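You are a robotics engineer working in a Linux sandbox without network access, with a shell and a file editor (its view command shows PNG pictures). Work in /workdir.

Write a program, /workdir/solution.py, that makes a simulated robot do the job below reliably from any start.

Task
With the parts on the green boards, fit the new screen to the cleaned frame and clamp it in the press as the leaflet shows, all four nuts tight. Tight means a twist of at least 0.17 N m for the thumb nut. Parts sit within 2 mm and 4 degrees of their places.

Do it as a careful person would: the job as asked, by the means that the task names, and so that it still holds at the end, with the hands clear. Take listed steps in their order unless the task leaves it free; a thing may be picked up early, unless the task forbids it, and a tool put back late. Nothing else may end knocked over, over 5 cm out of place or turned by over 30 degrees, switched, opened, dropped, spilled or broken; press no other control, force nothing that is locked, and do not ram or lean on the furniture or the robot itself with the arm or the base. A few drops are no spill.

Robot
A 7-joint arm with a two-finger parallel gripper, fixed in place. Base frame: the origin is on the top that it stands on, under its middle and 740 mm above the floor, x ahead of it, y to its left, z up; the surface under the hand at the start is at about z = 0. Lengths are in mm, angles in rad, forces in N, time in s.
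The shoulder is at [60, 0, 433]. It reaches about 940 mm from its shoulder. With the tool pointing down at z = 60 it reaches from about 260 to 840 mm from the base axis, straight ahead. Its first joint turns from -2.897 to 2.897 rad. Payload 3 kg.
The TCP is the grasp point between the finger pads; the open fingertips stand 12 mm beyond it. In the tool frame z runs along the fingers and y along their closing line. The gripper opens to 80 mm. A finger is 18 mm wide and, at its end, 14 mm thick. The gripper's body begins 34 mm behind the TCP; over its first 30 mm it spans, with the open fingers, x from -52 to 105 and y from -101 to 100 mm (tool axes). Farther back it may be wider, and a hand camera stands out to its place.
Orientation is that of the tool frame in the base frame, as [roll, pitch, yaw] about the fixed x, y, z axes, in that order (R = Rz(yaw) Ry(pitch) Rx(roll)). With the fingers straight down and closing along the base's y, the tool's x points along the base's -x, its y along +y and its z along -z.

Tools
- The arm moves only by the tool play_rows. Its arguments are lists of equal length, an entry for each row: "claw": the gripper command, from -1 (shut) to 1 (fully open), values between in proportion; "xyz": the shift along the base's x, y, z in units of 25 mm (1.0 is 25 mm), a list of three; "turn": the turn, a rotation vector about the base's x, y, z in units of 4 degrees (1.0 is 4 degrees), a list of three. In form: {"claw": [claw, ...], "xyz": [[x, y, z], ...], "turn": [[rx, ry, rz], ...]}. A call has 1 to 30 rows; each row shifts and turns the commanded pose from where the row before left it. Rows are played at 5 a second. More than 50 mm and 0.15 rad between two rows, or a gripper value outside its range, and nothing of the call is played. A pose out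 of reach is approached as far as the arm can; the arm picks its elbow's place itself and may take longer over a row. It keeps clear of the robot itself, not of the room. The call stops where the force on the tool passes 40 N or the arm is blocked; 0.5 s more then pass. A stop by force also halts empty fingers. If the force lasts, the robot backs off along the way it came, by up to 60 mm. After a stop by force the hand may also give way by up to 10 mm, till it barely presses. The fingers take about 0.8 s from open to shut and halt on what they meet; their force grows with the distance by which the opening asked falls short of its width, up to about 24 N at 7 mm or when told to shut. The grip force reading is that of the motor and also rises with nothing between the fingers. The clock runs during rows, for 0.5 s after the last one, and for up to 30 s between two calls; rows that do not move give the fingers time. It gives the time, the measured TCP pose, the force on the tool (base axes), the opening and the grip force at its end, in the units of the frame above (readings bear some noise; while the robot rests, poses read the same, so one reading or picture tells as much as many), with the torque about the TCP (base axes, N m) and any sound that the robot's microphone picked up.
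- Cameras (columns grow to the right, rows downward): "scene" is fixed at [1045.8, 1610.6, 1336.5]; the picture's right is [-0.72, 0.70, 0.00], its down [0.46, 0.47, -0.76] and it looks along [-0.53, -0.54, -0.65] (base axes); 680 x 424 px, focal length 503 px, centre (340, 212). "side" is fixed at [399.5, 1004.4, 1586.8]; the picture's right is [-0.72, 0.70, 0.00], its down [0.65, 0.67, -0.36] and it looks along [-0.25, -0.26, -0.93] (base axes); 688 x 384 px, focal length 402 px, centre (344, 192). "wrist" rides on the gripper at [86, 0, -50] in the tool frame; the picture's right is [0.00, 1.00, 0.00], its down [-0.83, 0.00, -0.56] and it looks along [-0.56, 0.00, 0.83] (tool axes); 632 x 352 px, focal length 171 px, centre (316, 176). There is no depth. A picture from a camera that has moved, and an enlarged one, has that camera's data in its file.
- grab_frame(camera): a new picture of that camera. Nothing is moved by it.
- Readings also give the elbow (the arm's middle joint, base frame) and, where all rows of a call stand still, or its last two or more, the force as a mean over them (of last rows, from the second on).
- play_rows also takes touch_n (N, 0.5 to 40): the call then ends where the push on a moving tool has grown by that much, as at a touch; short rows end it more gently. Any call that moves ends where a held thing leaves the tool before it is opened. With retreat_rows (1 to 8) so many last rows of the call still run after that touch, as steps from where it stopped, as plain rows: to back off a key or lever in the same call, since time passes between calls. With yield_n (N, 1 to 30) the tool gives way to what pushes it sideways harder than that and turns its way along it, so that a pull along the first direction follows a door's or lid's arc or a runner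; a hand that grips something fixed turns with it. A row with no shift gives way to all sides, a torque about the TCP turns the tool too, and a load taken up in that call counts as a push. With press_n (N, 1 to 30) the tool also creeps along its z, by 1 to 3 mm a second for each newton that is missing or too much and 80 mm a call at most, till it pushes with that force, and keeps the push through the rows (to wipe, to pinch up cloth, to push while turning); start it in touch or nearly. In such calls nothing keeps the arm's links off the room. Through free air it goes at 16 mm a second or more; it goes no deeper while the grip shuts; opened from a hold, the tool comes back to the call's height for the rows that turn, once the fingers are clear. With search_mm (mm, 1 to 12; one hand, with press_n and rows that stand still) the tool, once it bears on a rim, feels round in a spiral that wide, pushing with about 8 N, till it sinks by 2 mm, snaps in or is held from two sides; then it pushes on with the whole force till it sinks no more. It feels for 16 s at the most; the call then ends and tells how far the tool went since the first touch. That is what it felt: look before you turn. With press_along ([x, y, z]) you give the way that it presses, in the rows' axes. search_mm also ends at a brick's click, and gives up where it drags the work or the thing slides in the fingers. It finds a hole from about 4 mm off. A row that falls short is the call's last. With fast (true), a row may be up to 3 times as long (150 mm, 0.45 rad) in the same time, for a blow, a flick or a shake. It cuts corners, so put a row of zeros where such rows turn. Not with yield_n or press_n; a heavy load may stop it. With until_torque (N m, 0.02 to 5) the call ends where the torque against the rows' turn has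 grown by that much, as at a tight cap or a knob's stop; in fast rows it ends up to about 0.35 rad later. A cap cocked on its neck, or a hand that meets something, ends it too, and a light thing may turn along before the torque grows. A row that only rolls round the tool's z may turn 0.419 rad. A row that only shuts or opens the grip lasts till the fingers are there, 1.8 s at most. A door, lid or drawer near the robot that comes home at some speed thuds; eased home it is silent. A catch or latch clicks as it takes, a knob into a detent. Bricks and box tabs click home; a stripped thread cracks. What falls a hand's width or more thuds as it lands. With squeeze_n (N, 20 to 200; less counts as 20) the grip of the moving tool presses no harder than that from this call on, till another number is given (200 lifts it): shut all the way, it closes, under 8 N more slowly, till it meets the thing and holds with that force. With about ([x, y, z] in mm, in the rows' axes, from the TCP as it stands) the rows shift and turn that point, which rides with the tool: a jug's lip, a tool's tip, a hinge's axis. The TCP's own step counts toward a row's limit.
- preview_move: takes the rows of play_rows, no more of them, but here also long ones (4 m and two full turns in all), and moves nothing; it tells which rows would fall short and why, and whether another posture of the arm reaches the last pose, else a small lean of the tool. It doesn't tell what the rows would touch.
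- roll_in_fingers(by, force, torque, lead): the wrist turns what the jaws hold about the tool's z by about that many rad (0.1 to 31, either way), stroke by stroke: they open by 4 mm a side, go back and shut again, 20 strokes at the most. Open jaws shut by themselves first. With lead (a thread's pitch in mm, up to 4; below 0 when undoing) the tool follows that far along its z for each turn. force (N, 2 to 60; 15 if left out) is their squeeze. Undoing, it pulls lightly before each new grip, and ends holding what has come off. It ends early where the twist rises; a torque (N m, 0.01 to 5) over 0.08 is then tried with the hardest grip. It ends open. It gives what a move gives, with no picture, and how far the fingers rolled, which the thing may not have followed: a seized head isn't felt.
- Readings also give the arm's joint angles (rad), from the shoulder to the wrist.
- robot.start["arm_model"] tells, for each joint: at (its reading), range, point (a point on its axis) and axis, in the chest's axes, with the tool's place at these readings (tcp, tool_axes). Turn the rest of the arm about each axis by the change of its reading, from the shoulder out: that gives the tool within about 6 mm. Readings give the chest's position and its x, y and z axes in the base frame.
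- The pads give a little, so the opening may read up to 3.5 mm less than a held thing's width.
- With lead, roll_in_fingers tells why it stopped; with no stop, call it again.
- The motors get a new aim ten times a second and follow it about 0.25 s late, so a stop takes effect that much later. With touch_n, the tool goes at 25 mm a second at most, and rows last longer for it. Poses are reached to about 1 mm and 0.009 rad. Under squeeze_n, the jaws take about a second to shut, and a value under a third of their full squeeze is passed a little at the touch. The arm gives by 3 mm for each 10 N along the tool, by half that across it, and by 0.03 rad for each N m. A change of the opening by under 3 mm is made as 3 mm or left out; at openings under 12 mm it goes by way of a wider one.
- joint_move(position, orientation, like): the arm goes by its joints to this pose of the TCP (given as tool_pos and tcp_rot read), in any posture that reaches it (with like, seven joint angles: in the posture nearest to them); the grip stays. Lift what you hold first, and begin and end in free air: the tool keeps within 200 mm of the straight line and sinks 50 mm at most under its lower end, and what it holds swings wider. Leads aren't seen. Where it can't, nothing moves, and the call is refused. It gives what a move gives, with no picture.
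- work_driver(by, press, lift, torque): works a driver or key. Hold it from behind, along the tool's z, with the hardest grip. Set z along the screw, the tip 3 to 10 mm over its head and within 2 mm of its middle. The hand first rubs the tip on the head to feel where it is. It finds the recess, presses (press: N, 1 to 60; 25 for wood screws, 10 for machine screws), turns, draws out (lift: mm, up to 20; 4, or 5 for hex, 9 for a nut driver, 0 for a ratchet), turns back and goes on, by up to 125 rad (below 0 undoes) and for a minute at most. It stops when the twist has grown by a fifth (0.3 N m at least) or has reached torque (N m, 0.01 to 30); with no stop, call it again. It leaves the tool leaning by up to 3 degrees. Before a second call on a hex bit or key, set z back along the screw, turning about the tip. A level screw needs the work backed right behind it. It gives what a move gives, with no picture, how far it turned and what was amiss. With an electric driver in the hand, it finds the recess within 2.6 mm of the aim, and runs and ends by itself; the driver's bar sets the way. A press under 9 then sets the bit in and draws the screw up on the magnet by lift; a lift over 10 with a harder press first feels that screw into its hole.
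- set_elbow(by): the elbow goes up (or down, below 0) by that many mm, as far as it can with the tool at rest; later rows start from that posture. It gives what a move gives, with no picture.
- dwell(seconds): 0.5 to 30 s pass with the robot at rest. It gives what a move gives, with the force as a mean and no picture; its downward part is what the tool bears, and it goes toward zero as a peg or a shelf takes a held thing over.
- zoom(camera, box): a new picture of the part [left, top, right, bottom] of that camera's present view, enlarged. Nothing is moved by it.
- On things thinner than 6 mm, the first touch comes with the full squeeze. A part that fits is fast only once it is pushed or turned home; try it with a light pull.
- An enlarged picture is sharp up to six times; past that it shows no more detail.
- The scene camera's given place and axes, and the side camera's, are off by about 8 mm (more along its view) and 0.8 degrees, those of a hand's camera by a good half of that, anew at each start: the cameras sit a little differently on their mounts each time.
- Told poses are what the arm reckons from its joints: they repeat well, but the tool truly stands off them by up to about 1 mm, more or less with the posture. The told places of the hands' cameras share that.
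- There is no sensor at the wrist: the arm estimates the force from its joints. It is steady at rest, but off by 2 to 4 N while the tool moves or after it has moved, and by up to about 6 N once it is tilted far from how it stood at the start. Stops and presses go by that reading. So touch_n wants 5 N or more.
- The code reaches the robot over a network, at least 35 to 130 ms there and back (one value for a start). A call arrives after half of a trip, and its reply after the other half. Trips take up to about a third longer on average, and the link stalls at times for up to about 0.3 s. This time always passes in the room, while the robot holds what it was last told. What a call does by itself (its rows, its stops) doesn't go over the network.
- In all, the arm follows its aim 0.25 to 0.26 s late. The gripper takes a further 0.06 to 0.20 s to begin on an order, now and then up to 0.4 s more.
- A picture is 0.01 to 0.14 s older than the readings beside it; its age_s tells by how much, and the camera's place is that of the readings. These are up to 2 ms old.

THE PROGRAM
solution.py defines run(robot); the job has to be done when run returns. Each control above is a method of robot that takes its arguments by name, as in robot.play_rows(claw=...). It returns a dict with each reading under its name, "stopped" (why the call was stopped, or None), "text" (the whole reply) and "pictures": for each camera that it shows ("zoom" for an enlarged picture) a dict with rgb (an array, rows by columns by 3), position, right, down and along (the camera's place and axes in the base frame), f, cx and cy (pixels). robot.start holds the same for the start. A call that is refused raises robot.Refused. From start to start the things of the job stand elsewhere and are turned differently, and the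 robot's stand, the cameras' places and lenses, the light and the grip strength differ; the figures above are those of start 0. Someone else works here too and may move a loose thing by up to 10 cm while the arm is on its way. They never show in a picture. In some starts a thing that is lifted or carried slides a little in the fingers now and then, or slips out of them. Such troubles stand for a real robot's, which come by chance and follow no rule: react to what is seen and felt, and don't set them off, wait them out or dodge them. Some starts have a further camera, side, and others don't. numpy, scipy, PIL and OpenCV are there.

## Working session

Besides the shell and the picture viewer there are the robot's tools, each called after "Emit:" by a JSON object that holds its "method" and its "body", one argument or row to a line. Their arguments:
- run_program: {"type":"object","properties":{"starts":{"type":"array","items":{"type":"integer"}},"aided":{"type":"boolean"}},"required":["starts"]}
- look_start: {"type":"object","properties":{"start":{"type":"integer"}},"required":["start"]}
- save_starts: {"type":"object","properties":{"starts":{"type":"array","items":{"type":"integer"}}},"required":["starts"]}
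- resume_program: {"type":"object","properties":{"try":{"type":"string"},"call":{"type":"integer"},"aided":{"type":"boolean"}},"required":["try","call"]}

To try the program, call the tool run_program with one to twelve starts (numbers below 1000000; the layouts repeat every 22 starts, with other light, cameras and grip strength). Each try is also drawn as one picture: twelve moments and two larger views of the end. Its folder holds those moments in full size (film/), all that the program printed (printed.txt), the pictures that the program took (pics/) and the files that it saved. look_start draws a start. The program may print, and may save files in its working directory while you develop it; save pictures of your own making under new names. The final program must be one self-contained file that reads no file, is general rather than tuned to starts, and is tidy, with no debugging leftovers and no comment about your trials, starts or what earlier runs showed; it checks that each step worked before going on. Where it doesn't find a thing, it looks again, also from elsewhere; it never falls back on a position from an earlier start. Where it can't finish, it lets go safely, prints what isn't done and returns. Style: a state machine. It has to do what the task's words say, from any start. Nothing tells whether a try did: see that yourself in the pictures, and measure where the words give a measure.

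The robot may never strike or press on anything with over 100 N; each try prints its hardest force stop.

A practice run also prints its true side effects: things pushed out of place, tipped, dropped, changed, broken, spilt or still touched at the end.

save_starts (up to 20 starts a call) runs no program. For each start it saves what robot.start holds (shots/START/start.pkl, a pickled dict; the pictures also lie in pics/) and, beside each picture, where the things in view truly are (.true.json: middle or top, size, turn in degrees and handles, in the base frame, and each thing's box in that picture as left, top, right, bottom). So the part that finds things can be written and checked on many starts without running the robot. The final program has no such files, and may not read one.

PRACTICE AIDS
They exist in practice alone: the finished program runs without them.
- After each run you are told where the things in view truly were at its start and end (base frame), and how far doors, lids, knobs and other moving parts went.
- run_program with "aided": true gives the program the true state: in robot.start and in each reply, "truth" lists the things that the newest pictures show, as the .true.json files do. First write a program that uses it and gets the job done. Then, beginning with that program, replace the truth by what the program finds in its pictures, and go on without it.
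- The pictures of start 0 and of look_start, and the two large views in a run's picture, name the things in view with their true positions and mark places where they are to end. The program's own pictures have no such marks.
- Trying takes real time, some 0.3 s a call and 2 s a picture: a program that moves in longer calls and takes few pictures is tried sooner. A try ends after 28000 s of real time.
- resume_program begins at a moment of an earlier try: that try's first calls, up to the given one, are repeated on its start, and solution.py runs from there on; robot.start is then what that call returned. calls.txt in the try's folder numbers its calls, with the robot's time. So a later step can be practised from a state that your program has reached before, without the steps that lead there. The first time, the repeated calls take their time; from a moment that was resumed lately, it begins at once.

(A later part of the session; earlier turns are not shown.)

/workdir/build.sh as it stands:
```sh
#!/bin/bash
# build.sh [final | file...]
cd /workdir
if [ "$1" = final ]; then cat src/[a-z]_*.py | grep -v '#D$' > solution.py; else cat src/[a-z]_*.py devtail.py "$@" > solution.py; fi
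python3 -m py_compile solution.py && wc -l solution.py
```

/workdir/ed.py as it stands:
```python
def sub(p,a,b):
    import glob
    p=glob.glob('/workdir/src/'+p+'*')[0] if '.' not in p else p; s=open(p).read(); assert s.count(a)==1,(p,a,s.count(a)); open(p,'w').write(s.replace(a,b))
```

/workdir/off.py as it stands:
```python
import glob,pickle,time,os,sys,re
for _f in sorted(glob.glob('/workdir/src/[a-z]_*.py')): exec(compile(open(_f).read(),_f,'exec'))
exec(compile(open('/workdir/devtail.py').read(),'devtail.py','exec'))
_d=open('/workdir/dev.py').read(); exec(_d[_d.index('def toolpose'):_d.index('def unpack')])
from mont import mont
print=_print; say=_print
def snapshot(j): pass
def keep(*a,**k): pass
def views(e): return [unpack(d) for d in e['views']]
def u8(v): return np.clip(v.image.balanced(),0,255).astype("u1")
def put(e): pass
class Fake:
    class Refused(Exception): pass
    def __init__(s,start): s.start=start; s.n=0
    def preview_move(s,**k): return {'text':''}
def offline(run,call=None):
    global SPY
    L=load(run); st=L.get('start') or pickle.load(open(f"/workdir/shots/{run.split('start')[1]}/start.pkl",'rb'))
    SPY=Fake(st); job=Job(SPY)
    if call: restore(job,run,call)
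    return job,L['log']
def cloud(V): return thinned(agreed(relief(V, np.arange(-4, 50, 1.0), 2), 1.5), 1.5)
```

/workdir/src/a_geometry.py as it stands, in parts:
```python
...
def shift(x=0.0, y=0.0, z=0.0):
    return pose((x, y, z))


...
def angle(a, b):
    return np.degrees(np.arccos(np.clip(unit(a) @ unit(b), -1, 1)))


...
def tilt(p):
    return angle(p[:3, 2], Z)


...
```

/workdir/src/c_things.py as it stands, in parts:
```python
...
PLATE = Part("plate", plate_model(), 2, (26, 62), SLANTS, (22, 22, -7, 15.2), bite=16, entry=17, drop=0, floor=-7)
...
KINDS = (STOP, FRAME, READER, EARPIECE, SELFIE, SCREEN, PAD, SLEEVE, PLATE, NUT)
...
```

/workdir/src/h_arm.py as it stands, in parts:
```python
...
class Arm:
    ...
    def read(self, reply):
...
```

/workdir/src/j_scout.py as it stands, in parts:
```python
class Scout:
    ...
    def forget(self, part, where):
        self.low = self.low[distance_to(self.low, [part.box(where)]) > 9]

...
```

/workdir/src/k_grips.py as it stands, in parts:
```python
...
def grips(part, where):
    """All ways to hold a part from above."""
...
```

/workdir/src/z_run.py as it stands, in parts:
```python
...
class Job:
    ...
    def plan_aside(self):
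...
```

```bash
cd /workdir && python3 - <<'E'
from ed import sub
sub('l_', "misses, doubt = 0, 0.8", "misses, doubt = 0, 0.73")
sub('l_', "doubt = 0.7 if self", "doubt = 0.73 if self")
E
./build.sh; cat > /tmp/t1.py <<'E'
exec(open('off.py').read())
for part in KINDS:
    g=min(grips(part,shift(500,0,10)),key=lambda g:g.cost); print(part.name,g.hold[:3,3],g.width,'%.2f'%g.cost, 'lean %.0f'%angle(g.hold[:3,2],-Z))
job,L=offline('031_start18',63)
e=[e for e in L if e['tag']=='look plate'][0]
job.part,job.seat,job.where=PLATE,None,e['where']; print(e['where'][:3,3],tilt(e['where']))
job.scout.forget(PLATE,job.where); job.points=np.vstack([cloud(views(e)),job.scout.low])
t0=time.process_time()
try: print(job.plan_aside())
except Trouble as x: print(x)
print(time.process_time()-t0)
E
python3 /tmp/t1.py & (timeout 500 python3 chain.py 031_start8 100 1 3; wait); ./S 031_start11 0 400 | tail -40
```

```text
2436 solution.py
 250 L19  plan sleeve cost 0.0 w 14 gap 4 [ 0.0 -0.0 12.0] lean 0 0
 251 L19    cannot visit
 251 L19  plan sleeve cost 0.1 w 14 gap 4 [-0.0 -0.0 12.0] lean 0 0
 252 L19    cannot visit
 252 L19  plan sleeve cost 0.0 w 14 gap 4 [-0.0 -0.0 12.0] lean 0 0
 253 L19    spot [-91.8 183.1 -12.2] tilt 0
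 257 L19    pre [-0.5  0.0 -0.1] belief 0.47 T[,0.3,,1.3,-0.5] t0 y0
 262 L20    at [-0.9 -0.0 -0.3] [-1.0  0.5 -0.4]
 263 L20    shut 12.6 [-0.9  0.1 -0.2] [-1.2  0.3 -0.2]
 270 L20    down [ 0.4 -0.4  0.5] [-0.7 -0.4  0.9]
 292 L20  examine sleeve [370.5 282.7   8.0] -> [371.2 281.6   8.4] tilt 0 belief 0.57 T[-0.2,,2.4,-0.4] t0 y0
 292 L21  plan sleeve cost 0.0 w 14 gap 4 [ 0.0 -0.0 12.0] lean 0 0
 293 L21    cannot visit
 293 L21  plan sleeve cost 0.0 w 14 gap 4 [-0.0 -0.0 12.0] lean 0 0
 294 L21    cannot visit
 294 L21  plan sleeve cost 0.0 w 14 gap 4 [ 0.0 -0.0 12.0] lean 0 0
 295 L21    cannot visit
 295 L21  plan sleeve cost 0.0 w 14 gap 4 [ 0.0 -0.0 12.0] lean 0 0
 296 L21    cannot visit
 296 L21  plan sleeve cost 0.0 w 14 gap 4 [-0.0 -0.0 12.0] lean 0 0
 297 L21    cannot visit
 297 L21  plan sleeve cost 0.0 w 14 gap 4 [ 0.0 -0.0 12.0] lean 0 0
 298 L21    cannot visit
 298 L21  plan sleeve cost 0.0 w 14 gap 4 [ 0.0 -0.0 12.0] lean 0 0
 299 L21    cannot visit
 299 L21  plan sleeve cost 0.0 w 14 gap 4 [-0.0 -0.0 12.0] lean 0 0
 300 L21    cannot visit
 300 L21  plan sleeve cost 0.0 w 14 gap 4 [ 0.0 -0.0 12.0] lean 0 0
 301 L21    cannot visit
 301 L21  plan sleeve cost 0.0 w 14 gap 4 [ 0.0 -0.0 12.0] lean 0 0
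 302 L21    cannot visit
 302 L21  plan sleeve cost 0.0 w 14 gap 4 [-0.0 -0.0 12.0] lean 0 0
 303 L21    spot [-31.8 243.1 -12.2] tilt 0
 308 L21    pre [-0.2 -0.3 -0.0] belief 0.04 T[17.0,80.6,-0.4] t0 y0
 308 L22  >> Trouble: the sleeve isn't where it was
 308 L22    in state pick
 335 L22  examine sleeve [371.2 281.6   8.4] -> [379.1 291.5  17.1] tilt 41 belief 0.07 T[,8.9,70.5,-9.1] t0 y0
 341 L23  >> Trouble: a move fell short
 341 L23    in state locate
 341 L23  leads sleeve [0.95, 0.92, 0.88, 0.87, 0.85, 0.83, 0.82]Traceback (most recent call last):
  File "/tmp/t1.py", line 3, in <module>
    g=min(grips(part,shift(500,0,10)),key=lambda g:g.cost); print(part.name,g.hold[:3,3],g.width,'%.2f'%g.cost, 'lean %.0f'%angle(g.hold[:3,2],-Z))
          ~~~~~^^^^^^^^^^^^^^^^^^^^^^
  File "/workdir/src/k_grips.py", line 62, in grips
    pitches = (0, 8, -8, 16, -16, 26, -26) + (35, -35) * part.round if abs(plumb) < 12 else np.arange(-180, 180, 7.5)
                                             ~~~~~~~~~~^~~~~~~~~~~~
TypeError: can't multiply sequence by non-int of type 'numpy.bool'
Traceback (most recent call last):
  File "/workdir/chain.py", line 21, in <module>
    if tilt(w)<=(60 if part is STOP else 20) and job.plan_direct()==job.pick: out.append('direct(%.0f/%.0f)'%tuple(angle((x@job.grip.hold)[:3,2],-Z) for x in (w,job.goal))); break
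                                                 ~~~~~~~~~~~~~~~^^
  File "/workdir/src/z_run.py", line 103, in plan_direct
    berth, options = self.seat_berth(), grips(self.part, self.where)
                                        ~~~~~^^^^^^^^^^^^^^^^^^^^^^^
  File "/workdir/src/k_grips.py", line 62, in grips
    pitches = (0, 8, -8, 16, -16, 26, -26) + (35, -35) * part.round if abs(plumb) < 12 else np.arange(-180, 180, 7.5)
                                             ~~~~~~~~~~^~~~~~~~~~~~
TypeError: can't multiply sequence by non-int of type 'numpy.bool'
```

```bash
cd /workdir && python3 - <<'E'
from ed import sub
sub('k_', '''        pitches = (0, 8, -8, 16, -16, 26, -26) + (35, -35) * part.round if abs(plumb) < 12 else np.arange(-180, 180, 7.5)
        for pitch in pitches:''', '''        pitches = (0, 8, -8, 16, -16, 26, -26, 35, -35)[:9 if part.round else 7]
        for pitch in pitches if abs(plumb) < 12 else np.arange(-180, 180, 7.5):''')
E
./build.sh; python3 /tmp/t1.py & (timeout 500 python3 chain.py 031_start8 100 1 3; wait); ./S 031_start11 0 250 "STEP|Trouble|cannot|plan" | tail -30
```

```text
2436 solution.py
end stop 90 [-94.0 277.0] r413 w50(37/2)->50 direct(43/7) 15s
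sleeve 90 [-138.0  219.0] r367 w14(45/27)->18 direct(0/0) 10s
end stop [-0.0 -0.0 13.5] 16 0.01 lean 0
frame [-0.0  0.0 12.3] 60 0.24 lean 0
fingerprint reader [-0.0  0.0 11.7] 12 0.06 lean 0
earpiece [-0.0 -0.0 11.7] 7 0.03 lean 0
selfie camera [-0.0  0.0 11.6] 9 0.05 lean 0
screen [ 0.0  0.0 11.4] 57 0.23 lean 0
pad [-0.0  0.0 10.7] 52 0.19 lean 0
sleeve [-0.0  0.0 12.0] 14 0.04 lean 0
plate [-0.0  0.0 11.2] 22 0.05 lean 0
thumb nut [-0.0  0.0 10.5] 24.5 0.07 lean 0
[761.4 460.0  26.6] 7.971548059376249
plan plate cost 4.4 w 22 gap 4 [-1.3  0.6  9.7] lean 27 35
  spot [ 98.6 258.6 -12.4] tilt 0
<bound method Job.pick of <__main__.Job object at 0x7fcb2258c980>>
30.570158399
thumb nut 90 [ -75.0 -157.0] r582 w15(30/30)->90 w24(45/27)->18 direct(0/0) 28s
 158 L10  STEP 4 earpiece 
 167 L11  plan earpiece cost 1.9 w 7 gap 4 [-0.0 -0.0 11.7] lean 0 0
 168 L11  STEP 5 selfie camera 
 184 L13  plan selfie camera cost 1.7 w 9 gap 4 [-0.0 -2.0 11.6] lean 0 0
 185 L13  STEP 6 screen 
 192 L14  plan screen cost 1.2 w 57 gap 4 [ 0.0  0.0 11.7] lean 0 0
 193 L14  STEP 7 pad 
 200 L15  plan pad cost 3.5 w 52 gap 4 [-32.0   0.0  10.7] lean 0 0
 201 L15  STEP 8 sleeve 
 210 L16  plan sleeve cost 0.0 w 14 gap 4 [-0.0  0.0 12.0] lean 0 0
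 211 L16  STEP 9 sleeve 
 218 L17  plan sleeve cost 0.0 w 14 gap 4 [ 0.0 -0.0 12.0] lean 0 0
 219 L17  STEP 10 sleeve 
 227 L18  plan sleeve cost 0.7 w 14 gap 4 [ 2.4  3.2 12.0] lean 0 0
 228 L18  STEP 11 sleeve 
 243 L19  plan sleeve cost 0.0 w 14 gap 4 [-0.0 -0.0 12.0] lean 0 0
 244 L19    cannot visit
 244 L19  plan sleeve cost 0.0 w 14 gap 4 [ 0.0 -0.0 12.0] lean 0 0
 245 L19    cannot visit
 245 L19  plan sleeve cost 0.1 w 14 gap 4 [-0.0 -0.0 12.0] lean 0 0
 246 L19    cannot visit
 246 L19  plan sleeve cost 0.0 w 14 gap 4 [-0.0 -0.0 12.0] lean 0 0
 247 L19    cannot visit
 247 L19  plan sleeve cost 0.0 w 14 gap 4 [ 0.0 -0.0 12.0] lean 0 0
 248 L19    cannot visit
 248 L19  plan sleeve cost 0.1 w 14 gap 4 [-0.0 -0.0 12.0] lean 0 0
 249 L19    cannot visit
 249 L19  plan sleeve cost 0.0 w 14 gap 4 [-0.0 -0.0 12.0] lean 0 0
 250 L19    cannot visit
 250 L19  plan sleeve cost 0.0 w 14 gap 4 [ 0.0 -0.0 12.0] lean 0 0
```

Emit:
{"method": "run_program", "body": {
  "starts": [22,26,28,29,30,31,32,33,38,40,23,39],
  "aided": true
}}

```text
start 22: the program ran to its end; ended at 2505 s after 1106 calls; force stops 0; side effects: none; picture: runs/032_start22/film.png
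truly, at the start (base frame, mm): cleaned phone frame middle [680.0, 449.0, 17.0], turned -140.0 degrees; fingerprint reader middle [258.0, 98.0, 2.0], turned 49.0 degrees; replacement screen middle [730.0, 390.0, 14.0], turned -140.0 degrees; pressure pad middle [535.0, -5.0, 17.0], turned -45.0 degrees; press plate middle [802.0, 364.0, 29.0], turned -122.0 degrees; end stop middle [487.0, 237.0, 9.0], turned -176.0 degrees; end stop middle [451.0, -63.0, 13.0], turned 85.0 degrees; stop sleeve middle [528.0, 278.0, 8.0], turned -15.0 degrees; stop sleeve middle [609.0, 43.0, 8.0], turned 64.0 degrees; stop sleeve middle [478.0, 144.0, 8.0], turned -2.0 degrees; thumb nut middle [720.0, 110.0, 8.0], turned -21.0 degrees; thumb nut middle [772.0, 155.0, 8.0], turned -173.0 degrees; thumb nut middle [540.0, 346.0, 8.0], turned -110.0 degrees; thumb nut middle [437.0, 180.0, 12.0], turned -47.0 degrees
truly, at the end (base frame, mm): cleaned phone frame middle [601.0, 185.0, 16.0], turned -135.0 degrees; replacement screen middle [602.0, 185.0, 20.0], turned -135.0 degrees; pressure pad middle [601.0, 185.0, 24.0], turned 46.0 degrees; press plate middle [601.0, 184.0, 43.0], turned -135.0 degrees; end stop middle [547.0, 129.0, 14.0], turned -135.0 degrees; end stop middle [656.0, 238.0, 14.0], turned -135.0 degrees; stop sleeve middle [593.0, 118.0, 20.0], turned -130.0 degrees; stop sleeve middle [535.0, 176.0, 20.0], turned 75.0 degrees; stop sleeve middle [667.0, 192.0, 20.0], turned -169.0 degrees; thumb nut middle [593.0, 118.0, 43.0], turned 140.0 degrees; thumb nut middle [609.0, 250.0, 43.0], turned -167.0 degrees; thumb nut middle [535.0, 176.0, 43.0], turned 34.0 degrees; thumb nut middle [667.0, 192.0, 43.0], turned 132.0 degrees; narrow green parts board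 middle [744.0, 373.0, 7.0], turned -140.0 degrees; leaflet middle [816.0, -2.0, 133.0], turned -135.0 degrees; wide green parts board middle [448.0, 9.0, 7.0], turned -135.0 degrees
230 Trouble: the part has left the fingers
843 Trouble: the thumb nut isn't where it was
1105 The screen is fitted and clamped.
peak 219 calls 1106 cpu 760 t 2505.2

start 26: the program ran to its end; ended at 652 s after 395 calls; force stops 0; side effects: none; picture: runs/032_start26/film.png
truly, at the start (base frame, mm): cleaned phone frame middle [625.0, 434.0, 17.0], turned -149.0 degrees; replacement screen middle [666.0, 368.0, 21.0], turned -148.0 degrees; pressure pad middle [429.0, -40.0, 17.0], turned -45.0 degrees; press plate middle [776.0, 362.0, 23.0], turned 113.0 degrees; end stop middle [559.0, 50.0, 9.0], turned 98.0 degrees; end stop middle [398.0, -124.0, 14.0], turned 115.0 degrees; stop sleeve middle [231.0, 93.0, 8.0], turned 168.0 degrees; stop sleeve middle [355.0, 134.0, 8.0], turned 118.0 degrees; stop sleeve middle [320.0, 82.0, 13.0], turned 133.0 degrees; thumb nut middle [647.0, 137.0, 8.0], turned 129.0 degrees; thumb nut middle [391.0, 67.0, 10.0], turned 69.0 degrees; thumb nut middle [510.0, -8.0, 8.0], turned 11.0 degrees; thumb nut middle [254.0, 192.0, 8.0], turned 168.0 degrees
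truly, at the end (base frame, mm): cleaned phone frame middle [494.0, 148.0, 16.0], turned -135.0 degrees; selfie camera middle [293.0, 93.0, 15.0], turned -135.0 degrees; earpiece middle [500.0, 163.0, 21.0], turned -150.0 degrees; fingerprint reader middle [463.0, 117.0, 17.0], turned -135.0 degrees; replacement screen middle [666.0, 367.0, 14.0], turned -148.0 degrees; pressure pad middle [429.0, -40.0, 17.0], turned -45.0 degrees; press plate middle [456.0, 365.0, 16.0], turned 104.0 degrees; end stop middle [550.0, 203.0, 14.0], turned -135.0 degrees; end stop middle [440.0, 94.0, 14.0], turned 45.0 degrees; stop sleeve middle [397.0, 235.0, 8.0], turned -90.0 degrees; stop sleeve middle [231.0, 93.0, 8.0], turned 168.0 degrees; stop sleeve middle [355.0, 134.0, 8.0], turned 118.0 degrees; stop sleeve middle [320.0, 82.0, 13.0], turned 133.0 degrees; thumb nut middle [647.0, 137.0, 8.0], turned 129.0 degrees; thumb nut middle [391.0, 67.0, 10.0], turned 69.0 degrees; thumb nut middle [510.0, -8.0, 8.0], turned 11.0 degrees
341 Trouble: a move fell short
344 Trouble: a move fell short
348 Trouble: a move fell short
352 Trouble: a move fell short
354 Trouble: a move fell short
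356 Trouble: a move fell short
357 Trouble: a move fell short
359 Trouble: a move fell short
361 Trouble: a move fell short
363 Trouble: a move fell short
365 Trouble: a move fell short
367 Trouble: a move fell short
369 Trouble: a move fell short
371 Trouble: a move fell short
373 Trouble: a move fell short
375 Trouble: a move fell short
377 Trouble: a move fell short
377 Not done: the earpiece, the selfie camera, the screen, the pad, the sleeve, the sleeve, the sleeve, the sleeve, the plate, the thumb nut, the thumb nut, the thumb nut, the thumb nut, the last tightening of the nuts
peak 212 calls 383 cpu 319 t 651.5

start 28: the program ran to its end; ended at 2522 s after 1047 calls; force stops 3, the hardest at 40 N; side effects: none; picture: runs/032_start28/film.png
truly, at the start (base frame, mm): cleaned phone frame middle [657.0, 547.0, 17.0], turned -133.0 degrees; fingerprint reader middle [354.0, 234.0, 2.0], turned -148.0 degrees; replacement screen middle [714.0, 494.0, 14.0], turned -133.0 degrees; pressure pad middle [535.0, 66.0, 17.0], turned -45.0 degrees; press plate middle [756.0, 465.0, 30.0], turned 49.0 degrees; end stop middle [530.0, -74.0, 9.0], turned -161.0 degrees; end stop middle [649.0, 142.0, 9.0], turned -95.0 degrees; stop sleeve middle [433.0, 353.0, 8.0], turned 45.0 degrees; stop sleeve middle [283.0, 97.0, 7.0], turned -49.0 degrees; stop sleeve middle [435.0, 252.0, 8.0], turned 144.0 degrees; stop sleeve middle [602.0, 84.0, 8.0], turned -29.0 degrees; thumb nut middle [544.0, 364.0, 8.0], turned 13.0 degrees; thumb nut middle [462.0, 278.0, 8.0], turned -44.0 degrees; thumb nut middle [285.0, 245.0, 8.0], turned -146.0 degrees; thumb nut middle [363.0, 304.0, 8.0], turned 14.0 degrees; ear speaker middle [263.0, 58.0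, 16.0], turned -135.0 degrees
truly, at the end (base frame, mm): cleaned phone frame middle [601.0, 255.0, 16.0], turned -135.0 degrees; replacement screen middle [601.0, 255.0, 20.0], turned -135.0 degrees; pressure pad middle [600.0, 255.0, 24.0], turned -135.0 degrees; press plate middle [601.0, 255.0, 43.0], turned 45.0 degrees; end stop middle [656.0, 309.0, 14.0], turned -135.0 degrees; end stop middle [547.0, 200.0, 14.0], turned 45.0 degrees; stop sleeve middle [667.0, 263.0, 20.0], turned 41.0 degrees; stop sleeve middle [535.0, 247.0, 20.0], turned -139.0 degrees; stop sleeve middle [593.0, 189.0, 20.0], turned 133.0 degrees; thumb nut middle [593.0, 189.0, 43.0], turned -165.0 degrees; thumb nut middle [609.0, 320.0, 43.0], turned 103.0 degrees; thumb nut middle [535.0, 247.0, 43.0], turned -132.0 degrees; thumb nut middle [667.0, 262.0, 43.0], turned 147.0 degrees; leaflet middle [816.0, 68.0, 133.0], turned -135.0 degrees; narrow green parts board middle [730.0, 479.0, 7.0], turned -133.0 degrees; wide green parts board middle [448.0, 80.0, 7.0], turned -135.0 degrees
257 Trouble: the part has left the fingers
273 Trouble: the fingerprint reader doesn't lie flush
705 Trouble: something lies there
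712 Trouble: something lies there
945 Trouble: the part has left the fingers
1046 The screen is fitted and clamped.
peak 213 calls 1047 cpu 607 t 2521.9

start 29: the program ran to its end; ended at 2453 s after 1099 calls; force stops 0; side effects: none; picture: runs/032_start29/film.png
truly, at the start (base frame, mm): cleaned phone frame middle [663.0, 550.0, 17.0], turned -138.0 degrees; fingerprint reader middle [251.0, 307.0, 2.0], turned 11.0 degrees; replacement screen middle [714.0, 492.0, 14.0], turned -138.0 degrees; pressure pad middle [500.0, 101.0, 17.0], turned -45.0 degrees; press plate middle [691.0, 383.0, 29.0], turned -174.0 degrees; end stop middle [516.0, 176.0, 8.0], turned -144.0 degrees; end stop middle [555.0, -82.0, 9.0], turned 142.0 degrees; stop sleeve middle [455.0, 73.0, 13.0], turned -69.0 degrees; stop sleeve middle [339.0, 124.0, 13.0], turned -119.0 degrees; stop sleeve middle [277.0, 93.0, 7.0], turned 136.0 degrees; stop sleeve middle [232.0, 274.0, 8.0], turned 151.0 degrees; thumb nut middle [534.0, 470.0, 8.0], turned -112.0 degrees; thumb nut middle [634.0, 163.0, 8.0], turned 151.0 degrees; thumb nut middle [409.0, 365.0, 8.0], turned -5.0 degrees; thumb nut middle [286.0, 254.0, 8.0], turned -99.0 degrees
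truly, at the end (base frame, mm): cleaned phone frame middle [566.0, 290.0, 16.0], turned -135.0 degrees; replacement screen middle [566.0, 291.0, 20.0], turned -135.0 degrees; pressure pad middle [566.0, 291.0, 24.0], turned 45.0 degrees; press plate middle [566.0, 291.0, 43.0], turned -135.0 degrees; end stop middle [620.0, 344.0, 14.0], turned 45.0 degrees; end stop middle [511.0, 236.0, 14.0], turned -135.0 degrees; stop sleeve middle [574.0, 356.0, 20.0], turned -108.0 degrees; stop sleeve middle [632.0, 298.0, 20.0], turned 116.0 degrees; stop sleeve middle [499.0, 282.0, 20.0], turned -151.0 degrees; thumb nut middle [500.0, 282.0, 43.0], turned 34.0 degrees; thumb nut middle [573.0, 356.0, 43.0], turned -146.0 degrees; thumb nut middle [631.0, 298.0, 43.0], turned 14.0 degrees; thumb nut middle [558.0, 224.0, 43.0], turned -76.0 degrees; leaflet middle [773.0, 116.0, 133.0], turned -135.0 degrees; narrow green parts board middle [729.0, 476.0, 7.0], turned -138.0 degrees; wide green parts board middle [412.0, 115.0, 7.0], turned -135.0 degrees
27 Trouble: the press isn't to be seen
54 Trouble: the press isn't to be seen
1096 The screen is fitted and clamped.
peak 220 calls 1097 cpu 653 t 2453.2

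start 30: the program ran to its end; ended at 1391 s after 765 calls; force stops 0; side effects: none; picture: runs/032_start30/film.png
truly, at the start (base frame, mm): cleaned phone frame middle [223.0, 739.0, 17.0], turned -92.0 degrees; selfie camera middle [192.0, 323.0, 15.0], turned -90.0 degrees; earpiece middle [192.0, 273.0, 15.0], turned -90.0 degrees; fingerprint reader middle [383.0, 96.0, 7.0], turned -158.0 degrees; replacement screen middle [300.0, 737.0, 14.0], turned -92.0 degrees; pressure pad middle [382.0, 325.0, 17.0], turned 0.0 degrees; press plate middle [381.0, 780.0, 29.0], turned -148.0 degrees; end stop middle [212.0, 420.0, 9.0], turned -50.0 degrees; end stop middle [317.0, 248.0, 14.0], turned -77.0 degrees; stop sleeve middle [269.0, 610.0, 7.0], turned 74.0 degrees; thumb nut middle [216.0, 534.0, 8.0], turned 146.0 degrees; thumb nut middle [394.0, 527.0, 8.0], turned -141.0 degrees; thumb nut middle [402.0, 450.0, 8.0], turned 110.0 degrees; wide green parts board middle [310.0, 273.0, 7.0], turned -90.0 degrees; leaflet middle [579.0, 525.0, 133.0], turned -90.0 degrees; board cover plate middle [308.0, 85.0, 14.0], turned -88.0 degrees
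truly, at the end (base frame, mm): cleaned phone frame middle [295.0, 505.0, 16.0], turned -90.0 degrees; replacement screen middle [295.0, 505.0, 20.0], turned -90.0 degrees; pressure pad middle [294.0, 505.0, 24.0], turned 90.0 degrees; press plate middle [41.0, 611.0, 16.0], turned -50.0 degrees; end stop middle [295.0, 428.0, 14.0], turned 90.0 degrees; end stop middle [295.0, 581.0, 14.0], turned -90.0 degrees; stop sleeve middle [269.0, 610.0, 7.0], turned 74.0 degrees; stop sleeve middle [253.0, 557.0, 20.0], turned 151.0 degrees; stop sleeve middle [336.0, 453.0, 20.0], turned 116.0 degrees; stop sleeve middle [254.0, 453.0, 20.0], turned -169.0 degrees; thumb nut middle [216.0, 534.0, 8.0], turned 146.0 degrees; thumb nut middle [394.0, 527.0, 8.0], turned -141.0 degrees; thumb nut middle [-19.0, 298.0, 8.0], turned -141.0 degrees; narrow green parts board middle [322.0, 736.0, 7.0], turned -92.0 degrees; leaflet middle [579.0, 525.0, 133.0], turned -90.0 degrees; wide green parts board middle [310.0, 273.0, 7.0], turned -90.0 degrees
652 Trouble: there is no way to take hold of the sleeve
659 Trouble: there is no way to take hold of the sleeve
666 Trouble: there is no way to take hold of the sleeve
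673 Trouble: there is no way to take hold of the sleeve
680 Trouble: there is no way to take hold of the sleeve
687 Trouble: there is no way to take hold of the sleeve
694 Trouble: there is no way to take hold of the sleeve
701 Trouble: there is no way to take hold of the sleeve
708 Trouble: there is no way to take hold of the sleeve
715 Trouble: there is no way to take hold of the sleeve
722 Trouble: there is no way to take hold of the sleeve
729 Trouble: there is no way to take hold of the sleeve
736 Trouble: there is no way to take hold of the sleeve
743 Trouble: there is no way to take hold of the sleeve
750 Trouble: there is no way to take hold of the sleeve
757 Trouble: there is no way to take hold of the sleeve
764 Trouble: there is no way to take hold of the sleeve
764 Not done: the sleeve, the plate, the thumb nut, the thumb nut, the thumb nut, the thumb nut, the last tightening of the nuts
peak 216 calls 765 cpu 816 t 1390.5

start 31: the program ran to its end; ended at 2642 s after 1221 calls; force stops 0; side effects: sp nut1 is still touched; picture: runs/032_start31/film.png
truly, at the start (base frame, mm): cleaned phone frame middle [571.0, 475.0, 17.0], turned -135.0 degrees; fingerprint reader middle [505.0, 95.0, 14.0], turned -26.0 degrees; replacement screen middle [626.0, 420.0, 14.0], turned -135.0 degrees; pressure pad middle [465.0, -5.0, 17.0], turned -45.0 degrees; press plate middle [660.0, 376.0, 30.0], turned -6.0 degrees; end stop middle [334.0, -7.0, 14.0], turned -172.0 degrees; end stop middle [619.0, 88.0, 9.0], turned 125.0 degrees; stop sleeve middle [385.0, -146.0, 7.0], turned -57.0 degrees; stop sleeve middle [526.0, -153.0, 8.0], turned -146.0 degrees; stop sleeve middle [472.0, 331.0, 8.0], turned -109.0 degrees; thumb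 nut middle [665.0, 138.0, 8.0], turned -53.0 degrees; thumb nut middle [398.0, 181.0, 8.0], turned 125.0 degrees; thumb nut middle [449.0, 214.0, 8.0], turned 97.0 degrees; thumb nut middle [343.0, 84.0, 13.0], turned -61.0 degrees; wide green parts board middle [377.0, 9.0, 7.0], turned -135.0 degrees; leaflet middle [737.0, -4.0, 133.0], turned -133.0 degrees
truly, at the end (base frame, mm): cleaned phone frame middle [531.0, 184.0, 16.0], turned -135.0 degrees; replacement screen middle [531.0, 184.0, 20.0], turned -135.0 degrees; pressure pad middle [531.0, 184.0, 24.0], turned -134.0 degrees; press plate middle [531.0, 184.0, 43.0], turned -135.0 degrees; end stop middle [585.0, 238.0, 14.0], turned -135.0 degrees; end stop middle [476.0, 130.0, 14.0], turned -135.0 degrees; stop sleeve middle [596.0, 192.0, 20.0], turned 1.0 degrees; stop sleeve middle [464.0, 176.0, 20.0], turned 180.0 degrees; stop sleeve middle [522.0, 118.0, 20.0], turned -50.0 degrees; stop sleeve middle [538.0, 249.0, 20.0], turned -139.0 degrees; thumb nut middle [596.0, 192.0, 43.0], turned -43.0 degrees; thumb nut middle [538.0, 250.0, 43.0], turned 151.0 degrees; thumb nut middle [523.0, 118.0, 43.0], turned -114.0 degrees; thumb nut middle [465.0, 176.0, 43.0], turned 124.0 degrees; narrow green parts board middle [642.0, 405.0, 7.0], turned -135.0 degrees; wide green parts board middle [377.0, 9.0, 7.0], turned -135.0 degrees
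253 Trouble: the part has left the fingers
292 Trouble: the part has left the fingers
765 Trouble: something lies there
1204 Trouble: a move fell short
1205 Trouble: a move fell short
1206 Trouble: a move fell short
1207 Trouble: a move fell short
1208 Trouble: a move fell short
1209 Trouble: a move fell short
1210 Trouble: a move fell short
1211 Trouble: a move fell short
1212 Trouble: a move fell short
1213 Trouble: a move fell short
1214 Trouble: a move fell short
1215 Trouble: a move fell short
1216 Trouble: a move fell short
1217 Trouble: a move fell short
1218 Trouble: a move fell short
1219 Trouble: a move fell short
1220 Trouble: a move fell short
1220 Not done: the last tightening of the nuts
1221 Trouble: a move fell short
peak 234 calls 1221 cpu 846 t 2641.9

start 32: the program ran to its end; ended at 29 s after 137 calls; force stops 0; side effects: none; picture: runs/032_start32/film.png
truly, at the start (base frame, mm): cleaned phone frame middle [177.0, 783.0, 17.0], turned -90.0 degrees; replacement screen middle [256.0, 782.0, 15.0], turned -90.0 degrees; pressure pad middle [332.0, 375.0, 17.0], turned 0.0 degrees; press plate middle [303.0, 713.0, 29.0], turned 88.0 degrees; end stop middle [484.0, 299.0, 9.0], turned 60.0 degrees; end stop middle [43.0, 381.0, 9.0], turned -176.0 degrees; stop sleeve middle [13.0, 533.0, 8.0], turned -124.0 degrees; stop sleeve middle [157.0, 495.0, 8.0], turned 160.0 degrees; stop sleeve middle [91.0, 447.0, 8.0], turned -132.0 degrees; thumb nut middle [375.0, 315.0, 13.0], turned 106.0 degrees; thumb nut middle [383.0, 604.0, 8.0], turned 53.0 degrees; thumb nut middle [278.0, 312.0, 13.0], turned 74.0 degrees; thumb nut middle [276.0, 260.0, 13.0], turned 149.0 degrees
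truly, at the end (base frame, mm): cleaned phone frame middle [177.0, 783.0, 17.0], turned -90.0 degrees; fingerprint reader middle [106.0, 599.0, 2.0], turned 125.0 degrees; replacement screen middle [256.0, 782.0, 15.0], turned -90.0 degrees; pressure pad middle [332.0, 375.0, 17.0], turned 0.0 degrees; press plate middle [303.0, 713.0, 29.0], turned 88.0 degrees; end stop middle [484.0, 299.0, 9.0], turned 60.0 degrees; end stop middle [43.0, 381.0, 9.0], turned -176.0 degrees; stop sleeve middle [13.0, 533.0, 8.0], turned -124.0 degrees; stop sleeve middle [157.0, 495.0, 8.0], turned 160.0 degrees; stop sleeve middle [340.0, 514.0, 8.0], turned -27.0 degrees; stop sleeve middle [91.0, 447.0, 8.0], turned -132.0 degrees; thumb nut middle [375.0, 315.0, 13.0], turned 106.0 degrees; thumb nut middle [383.0, 604.0, 8.0], turned 53.0 degrees; thumb nut middle [278.0, 312.0, 13.0], turned 74.0 degrees; thumb nut middle [276.0, 260.0, 13.0], turned 149.0 degrees
2 Trouble: the press isn't to be seen
4 Trouble: the press isn't to be seen
6 Trouble: the press isn't to be seen
8 Trouble: the press isn't to be seen
10 Trouble: the press isn't to be seen
12 Trouble: the press isn't to be seen
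14 Trouble: the press isn't to be seen
16 Trouble: the press isn't to be seen
18 Trouble: the press isn't to be seen
20 Trouble: the press isn't to be seen
22 Trouble: the press isn't to be seen
24 Trouble: the press isn't to be seen
26 Trouble: the press isn't to be seen
28 Trouble: the press isn't to be seen
30 Trouble: the press isn't to be seen
32 Trouble: the press isn't to be seen
34 Trouble: the press isn't to be seen
34 Not done: the end stop, the end stop, the frame, the fingerprint reader, the earpiece, the selfie camera, the screen, the pad, the sleeve, the sleeve, the sleeve, the sleeve, the plate, the thumb nut, the thumb nut, the thumb nut, the thumb nut, the last tightening of the nuts
peak 172 calls 35 cpu 2 t 28.8

start 33: the program ran to its end; ended at 1441 s after 652 calls; force stops 0; side effects: none; picture: runs/032_start33/film.png
truly, at the start (base frame, mm): cleaned phone frame middle [563.0, 472.0, 17.0], turned -120.0 degrees; replacement screen middle [630.0, 433.0, 14.0], turned -120.0 degrees; pressure pad middle [500.0, 31.0, 17.0], turned -45.0 degrees; press plate middle [761.0, 449.0, 25.0], turned -100.0 degrees; end stop middle [627.0, 162.0, 9.0], turned 129.0 degrees; end stop middle [526.0, -120.0, 9.0], turned -40.0 degrees; stop sleeve middle [591.0, 118.0, 8.0], turned 26.0 degrees; stop sleeve middle [649.0, 88.0, 8.0], turned 3.0 degrees; thumb nut middle [342.0, 329.0, 8.0], turned -60.0 degrees; thumb nut middle [445.0, 252.0, 8.0], turned -50.0 degrees; thumb nut middle [299.0, 370.0, 8.0], turned 139.0 degrees; thumb nut middle [602.0, 60.0, 8.0], turned 114.0 degrees; leaflet middle [780.0, 33.0, 133.0], turned -135.0 degrees; wide green parts board middle [412.0, 45.0, 7.0], turned -135.0 degrees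; board cover plate middle [301.0, -103.0, 14.0], turned -133.0 degrees; small blue parts board middle [264.0, -99.0, 7.0], turned -133.0 degrees
truly, at the end (base frame, mm): cleaned phone frame middle [566.0, 220.0, 16.0], turned -135.0 degrees; selfie camera middle [608.0, 260.0, 16.0], turned 134.0 degrees; earpiece middle [619.0, 249.0, 17.0], turned -135.0 degrees; fingerprint reader middle [535.0, 189.0, 17.0], turned 45.0 degrees; replacement screen middle [630.0, 433.0, 14.0], turned -120.0 degrees; pressure pad middle [500.0, 31.0, 17.0], turned -45.0 degrees; press plate middle [407.0, 500.0, 16.0], turned -135.0 degrees; end stop middle [511.0, 165.0, 14.0], turned -135.0 degrees; end stop middle [620.0, 273.0, 14.0], turned 45.0 degrees; stop sleeve middle [387.0, 243.0, 8.0], turned -51.0 degrees; thumb nut middle [342.0, 329.0, 8.0], turned -60.0 degrees; thumb nut middle [445.0, 252.0, 8.0], turned -50.0 degrees; thumb nut middle [299.0, 370.0, 8.0], turned 139.0 degrees; thumb nut middle [602.0, 60.0, 8.0], turned 114.0 degrees; narrow green parts board middle [649.0, 422.0, 7.0], turned -120.0 degrees; wide green parts board middle [412.0, 45.0, 7.0], turned -135.0 degrees
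277 Trouble: the part has left the fingers
329 Trouble: the part has left the fingers
518 Trouble: the selfie camera isn't seated
525 Trouble: there is no way to take hold of the selfie camera
532 Trouble: there is no way to take hold of the selfie camera
539 Trouble: there is no way to take hold of the selfie camera
553 Trouble: there is no way to take hold of the selfie camera
560 Trouble: there is no way to take hold of the selfie camera
567 Trouble: there is no way to take hold of the selfie camera
574 Trouble: there is no way to take hold of the selfie camera
581 Trouble: there is no way to take hold of the selfie camera
588 Trouble: there is no way to take hold of the selfie camera
595 Trouble: there is no way to take hold of the selfie camera
602 Trouble: there is no way to take hold of the selfie camera
616 Trouble: there is no way to take hold of the selfie camera
623 Trouble: there is no way to take hold of the selfie camera
630 Trouble: there is no way to take hold of the selfie camera
644 Trouble: there is no way to take hold of the selfie camera
651 Trouble: there is no way to take hold of the selfie camera
651 Not done: the selfie camera, the screen, the pad, the sleeve, the sleeve, the sleeve, the sleeve, the plate, the thumb nut, the thumb nut, the thumb nut, the thumb nut, the last tightening of the nuts
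peak 235 calls 652 cpu 1084 t 1440.5

start 38: the program ran to its end; ended at 1329 s after 581 calls; force stops 0; side effects: none; picture: runs/032_start38/film.png
truly, at the start (base frame, mm): cleaned phone frame middle [139.0, 791.0, 17.0], turned -103.0 degrees; fingerprint reader middle [362.0, 128.0, 7.0], turned -127.0 degrees; replacement screen middle [215.0, 774.0, 14.0], turned -103.0 degrees; pressure pad middle [393.0, 324.0, 17.0], turned 1.0 degrees; press plate middle [187.0, 489.0, 22.0], turned 99.0 degrees; end stop middle [372.0, 412.0, 8.0], turned 160.0 degrees; end stop middle [251.0, 346.0, 14.0], turned 80.0 degrees; stop sleeve middle [424.0, 419.0, 8.0], turned -145.0 degrees; stop sleeve middle [433.0, 557.0, 8.0], turned -155.0 degrees; thumb nut middle [455.0, 227.0, 13.0], turned 129.0 degrees; thumb nut middle [38.0, 399.0, 8.0], turned 81.0 degrees; thumb nut middle [365.0, 468.0, 8.0], turned -105.0 degrees; thumb nut middle [132.0, 353.0, 8.0], turned -42.0 degrees; camera glass middle [399.0, 85.0, 15.0], turned -83.0 degrees; wide green parts board middle [322.0, 270.0, 7.0], turned -89.0 degrees; board cover plate middle [322.0, 98.0, 14.0], turned -83.0 degrees
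truly, at the end (base frame, mm): cleaned phone frame middle [295.0, 506.0, 16.0], turned -90.0 degrees; selfie camera middle [296.0, 564.0, 16.0], turned -179.0 degrees; earpiece middle [312.0, 564.0, 17.0], turned -91.0 degrees; fingerprint reader middle [296.0, 462.0, 17.0], turned -90.0 degrees; replacement screen middle [215.0, 774.0, 14.0], turned -103.0 degrees; pressure pad middle [393.0, 324.0, 17.0], turned 1.0 degrees; press plate middle [38.0, 525.0, 16.0], turned 90.0 degrees; end stop middle [295.0, 582.0, 14.0], turned -90.0 degrees; end stop middle [295.0, 428.0, 14.0], turned 90.0 degrees; stop sleeve middle [424.0, 419.0, 8.0], turned -145.0 degrees; stop sleeve middle [181.0, 348.0, 13.0], turned -115.0 degrees; stop sleeve middle [246.0, 308.0, 13.0], turned -98.0 degrees; thumb nut middle [455.0, 227.0, 13.0], turned 129.0 degrees; thumb nut middle [38.0, 399.0, 8.0], turned 81.0 degrees; thumb nut middle [365.0, 468.0, 8.0], turned -105.0 degrees; thumb nut middle [132.0, 353.0, 8.0], turned -42.0 degrees
468 Trouble: the selfie camera isn't seated
475 Trouble: there is no way to take hold of the selfie camera
482 Trouble: there is no way to take hold of the selfie camera
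489 Trouble: there is no way to take hold of the selfie camera
496 Trouble: there is no way to take hold of the selfie camera
503 Trouble: there is no way to take hold of the selfie camera
510 Trouble: there is no way to take hold of the selfie camera
517 Trouble: there is no way to take hold of the selfie camera
524 Trouble: there is no way to take hold of the selfie camera
531 Trouble: there is no way to take hold of the selfie camera
538 Trouble: there is no way to take hold of the selfie camera
545 Trouble: there is no way to take hold of the selfie camera
552 Trouble: there is no way to take hold of the selfie camera
559 Trouble: there is no way to take hold of the selfie camera
566 Trouble: there is no way to take hold of the selfie camera
573 Trouble: there is no way to take hold of the selfie camera
580 Trouble: there is no way to take hold of the selfie camera
580 Not done: the selfie camera, the screen, the pad, the sleeve, the sleeve, the sleeve, the sleeve, the plate, the thumb nut, the thumb nut, the thumb nut, the thumb nut, the last tightening of the nuts
peak 221 calls 581 cpu 1047 t 1328.7

start 40: the program ran to its end; ended at 2190 s after 939 calls; force stops 1, the hardest at 40 N; side effects: none; picture: runs/032_start40/film.png
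truly, at the start (base frame, mm): cleaned phone frame middle [627.0, 438.0, 17.0], turned -112.0 degrees; selfie camera middle [349.0, 175.0, 15.0], turned -137.0 degrees; earpiece middle [312.0, 141.0, 15.0], turned -137.0 degrees; fingerprint reader middle [327.0, 190.0, 5.0], turned 49.0 degrees; replacement screen middle [700.0, 409.0, 21.0], turned -112.0 degrees; pressure pad middle [480.0, 38.0, 17.0], turned -47.0 degrees; press plate middle [762.0, 462.0, 27.0], turned -106.0 degrees; end stop middle [322.0, 26.0, 14.0], turned 166.0 degrees; end stop middle [293.0, 93.0, 14.0], turned -2.0 degrees; stop sleeve middle [540.0, 318.0, 8.0], turned -118.0 degrees; stop sleeve middle [498.0, 370.0, 8.0], turned 12.0 degrees; stop sleeve middle [453.0, 231.0, 8.0], turned 97.0 degrees; stop sleeve middle [548.0, 98.0, 8.0], turned 87.0 degrees; thumb nut middle [426.0, 266.0, 8.0], turned 148.0 degrees; thumb nut middle [644.0, 126.0, 8.0], turned 135.0 degrees; thumb nut middle [425.0, 139.0, 13.0], turned -60.0 degrees
truly, at the end (base frame, mm): cleaned phone frame middle [565.0, 218.0, 16.0], turned -135.0 degrees; replacement screen middle [565.0, 218.0, 20.0], turned -135.0 degrees; pressure pad middle [564.0, 218.0, 24.0], turned -136.0 degrees; press plate middle [565.0, 220.0, 43.0], turned -135.0 degrees; end stop middle [620.0, 274.0, 14.0], turned -135.0 degrees; end stop middle [511.0, 165.0, 14.0], turned 45.0 degrees; stop sleeve middle [558.0, 153.0, 20.0], turned 75.0 degrees; stop sleeve middle [573.0, 285.0, 20.0], turned 89.0 degrees; stop sleeve middle [499.0, 211.0, 20.0], turned -111.0 degrees; stop sleeve middle [631.0, 227.0, 20.0], turned 132.0 degrees; thumb nut middle [631.0, 227.0, 43.0], turned 161.0 degrees; thumb nut middle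 [558.0, 154.0, 43.0], turned 145.0 degrees; thumb nut middle [573.0, 285.0, 43.0], turned -44.0 degrees; thumb nut middle [500.0, 212.0, 43.0], turned -73.0 degrees; leaflet middle [785.0, 63.0, 133.0], turned -135.0 degrees; narrow green parts board middle [720.0, 400.0, 7.0], turned -112.0 degrees
938 The screen is fitted and clamped.
peak 214 calls 939 cpu 555 t 2189.7

start 23: the program ran to its end; ended at 2331 s after 1022 calls; force stops 0; side effects: none; picture: runs/032_start23/film.png
truly, at the start (base frame, mm): cleaned phone frame middle [625.0, 561.0, 17.0], turned -126.0 degrees; selfie camera middle [423.0, 232.0, 15.0], turned -133.0 degrees; fingerprint reader middle [481.0, 34.0, 7.0], turned 109.0 degrees; replacement screen middle [688.0, 515.0, 14.0], turned -126.0 degrees; pressure pad middle [563.0, 104.0, 17.0], turned -43.0 degrees; press plate middle [719.0, 394.0, 28.0], turned 68.0 degrees; end stop middle [486.0, 464.0, 9.0], turned -66.0 degrees; end stop middle [451.0, 69.0, 14.0], turned -26.0 degrees; stop sleeve middle [589.0, -9.0, 8.0], turned 79.0 degrees; stop sleeve middle [493.0, 410.0, 8.0], turned -82.0 degrees; stop sleeve middle [442.0, 268.0, 13.0], turned 81.0 degrees; thumb nut middle [554.0, 358.0, 8.0], turned 75.0 degrees; thumb nut middle [685.0, 183.0, 8.0], turned 19.0 degrees; thumb nut middle [658.0, -74.0, 8.0], turned 157.0 degrees; wide green parts board middle [475.0, 115.0, 7.0], turned -133.0 degrees; camera glass middle [424.0, -92.0, 15.0], turned -135.0 degrees
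truly, at the end (base frame, mm): cleaned phone frame middle [637.0, 290.0, 16.0], turned -135.0 degrees; replacement screen middle [638.0, 290.0, 20.0], turned -135.0 degrees; pressure pad middle [637.0, 290.0, 24.0], turned -135.0 degrees; press plate middle [637.0, 291.0, 43.0], turned 45.0 degrees; end stop middle [582.0, 236.0, 14.0], turned 45.0 degrees; end stop middle [691.0, 344.0, 14.0], turned 45.0 degrees; stop sleeve middle [703.0, 298.0, 20.0], turned -128.0 degrees; stop sleeve middle [571.0, 282.0, 20.0], turned -10.0 degrees; stop sleeve middle [645.0, 356.0, 20.0], turned 118.0 degrees; thumb nut middle [629.0, 224.0, 43.0], turned 80.0 degrees; thumb nut middle [644.0, 356.0, 43.0], turned 37.0 degrees; thumb nut middle [571.0, 282.0, 43.0], turned 89.0 degrees; thumb nut middle [702.0, 298.0, 43.0], turned -92.0 degrees; leaflet middle [850.0, 114.0, 133.0], turned -134.0 degrees; narrow green parts board middle [706.0, 502.0, 7.0], turned -126.0 degrees; wide green parts board middle [475.0, 115.0, 7.0], turned -133.0 degrees
259 Trouble: the fingerprint reader isn't felt where it was seen
280 Trouble: the fingerprint reader isn't felt where it was seen
303 Trouble: the fingerprint reader isn't felt where it was seen
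913 Trouble: something lies there
916 Trouble: the part has left the fingers
1021 The screen is fitted and clamped.
peak 216 calls 1022 cpu 604 t 2330.8

start 39: the program ran to its end; ended at 1731 s after 889 calls; force stops 0; side effects: none; picture: runs/032_start39/film.png
truly, at the start (base frame, mm): cleaned phone frame middle [130.0, 732.0, 17.0], turned -79.0 degrees; selfie camera middle [201.0, 320.0, 15.0], turned -90.0 degrees; earpiece middle [200.0, 270.0, 15.0], turned -90.0 degrees; fingerprint reader middle [361.0, 560.0, 2.0], turned 48.0 degrees; replacement screen middle [206.0, 748.0, 14.0], turned -79.0 degrees; pressure pad middle [391.0, 321.0, 17.0], turned 0.0 degrees; press plate middle [291.0, 803.0, 29.0], turned 112.0 degrees; end stop middle [259.0, 250.0, 14.0], turned 33.0 degrees; end stop middle [445.0, 209.0, 14.0], turned -174.0 degrees; stop sleeve middle [428.0, 595.0, 8.0], turned -151.0 degrees; stop sleeve middle [402.0, 490.0, 8.0], turned 142.0 degrees; thumb nut middle [423.0, 540.0, 8.0], turned -56.0 degrees; thumb nut middle [400.0, 446.0, 8.0], turned -136.0 degrees; wide green parts board middle [318.0, 269.0, 7.0], turned -90.0 degrees; board cover plate middle [340.0, 107.0, 14.0], turned -90.0 degrees; green main board middle [270.0, 115.0, 15.0], turned -90.0 degrees
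truly, at the end (base frame, mm): cleaned phone frame middle [295.0, 506.0, 16.0], turned -90.0 degrees; replacement screen middle [295.0, 506.0, 20.0], turned -90.0 degrees; pressure pad middle [294.0, 505.0, 24.0], turned 90.0 degrees; press plate middle [295.0, 505.0, 43.0], turned -90.0 degrees; end stop middle [295.0, 428.0, 14.0], turned -90.0 degrees; end stop middle [295.0, 582.0, 14.0], turned -90.0 degrees; stop sleeve middle [254.0, 558.0, 20.0], turned 12.0 degrees; stop sleeve middle [336.0, 453.0, 20.0], turned 84.0 degrees; stop sleeve middle [254.0, 453.0, 20.0], turned -37.0 degrees; thumb nut middle [206.0, 392.0, 8.0], turned 154.0 degrees; thumb nut middle [144.0, 441.0, 8.0], turned -23.0 degrees; thumb nut middle [254.0, 557.0, 43.0], turned 11.0 degrees; thumb nut middle [336.0, 453.0, 43.0], turned -82.0 degrees; wide green parts board middle [318.0, 269.0, 7.0], turned -90.0 degrees; board cover plate middle [340.0, 107.0, 14.0], turned -90.0 degrees; small blue parts board middle [310.0, 85.0, 7.0], turned -90.0 degrees
244 Trouble: the fingerprint reader isn't where it was
846 Trouble: a move fell short
850 Trouble: a move fell short
852 Trouble: a move fell short
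854 Trouble: a move fell short
856 Trouble: a move fell short
858 Trouble: a move fell short
860 Trouble: a move fell short
862 Trouble: a move fell short
863 Trouble: a move fell short
865 Trouble: a move fell short
867 Trouble: a move fell short
868 Trouble: a move fell short
870 Trouble: a move fell short
872 Trouble: a move fell short
874 Trouble: a move fell short
876 Trouble: a move fell short
877 Trouble: a move fell short
877 Not done: the thumb nut, the thumb nut, the last tightening of the nuts
peak 223 calls 883 cpu 629 t 1731.3
```

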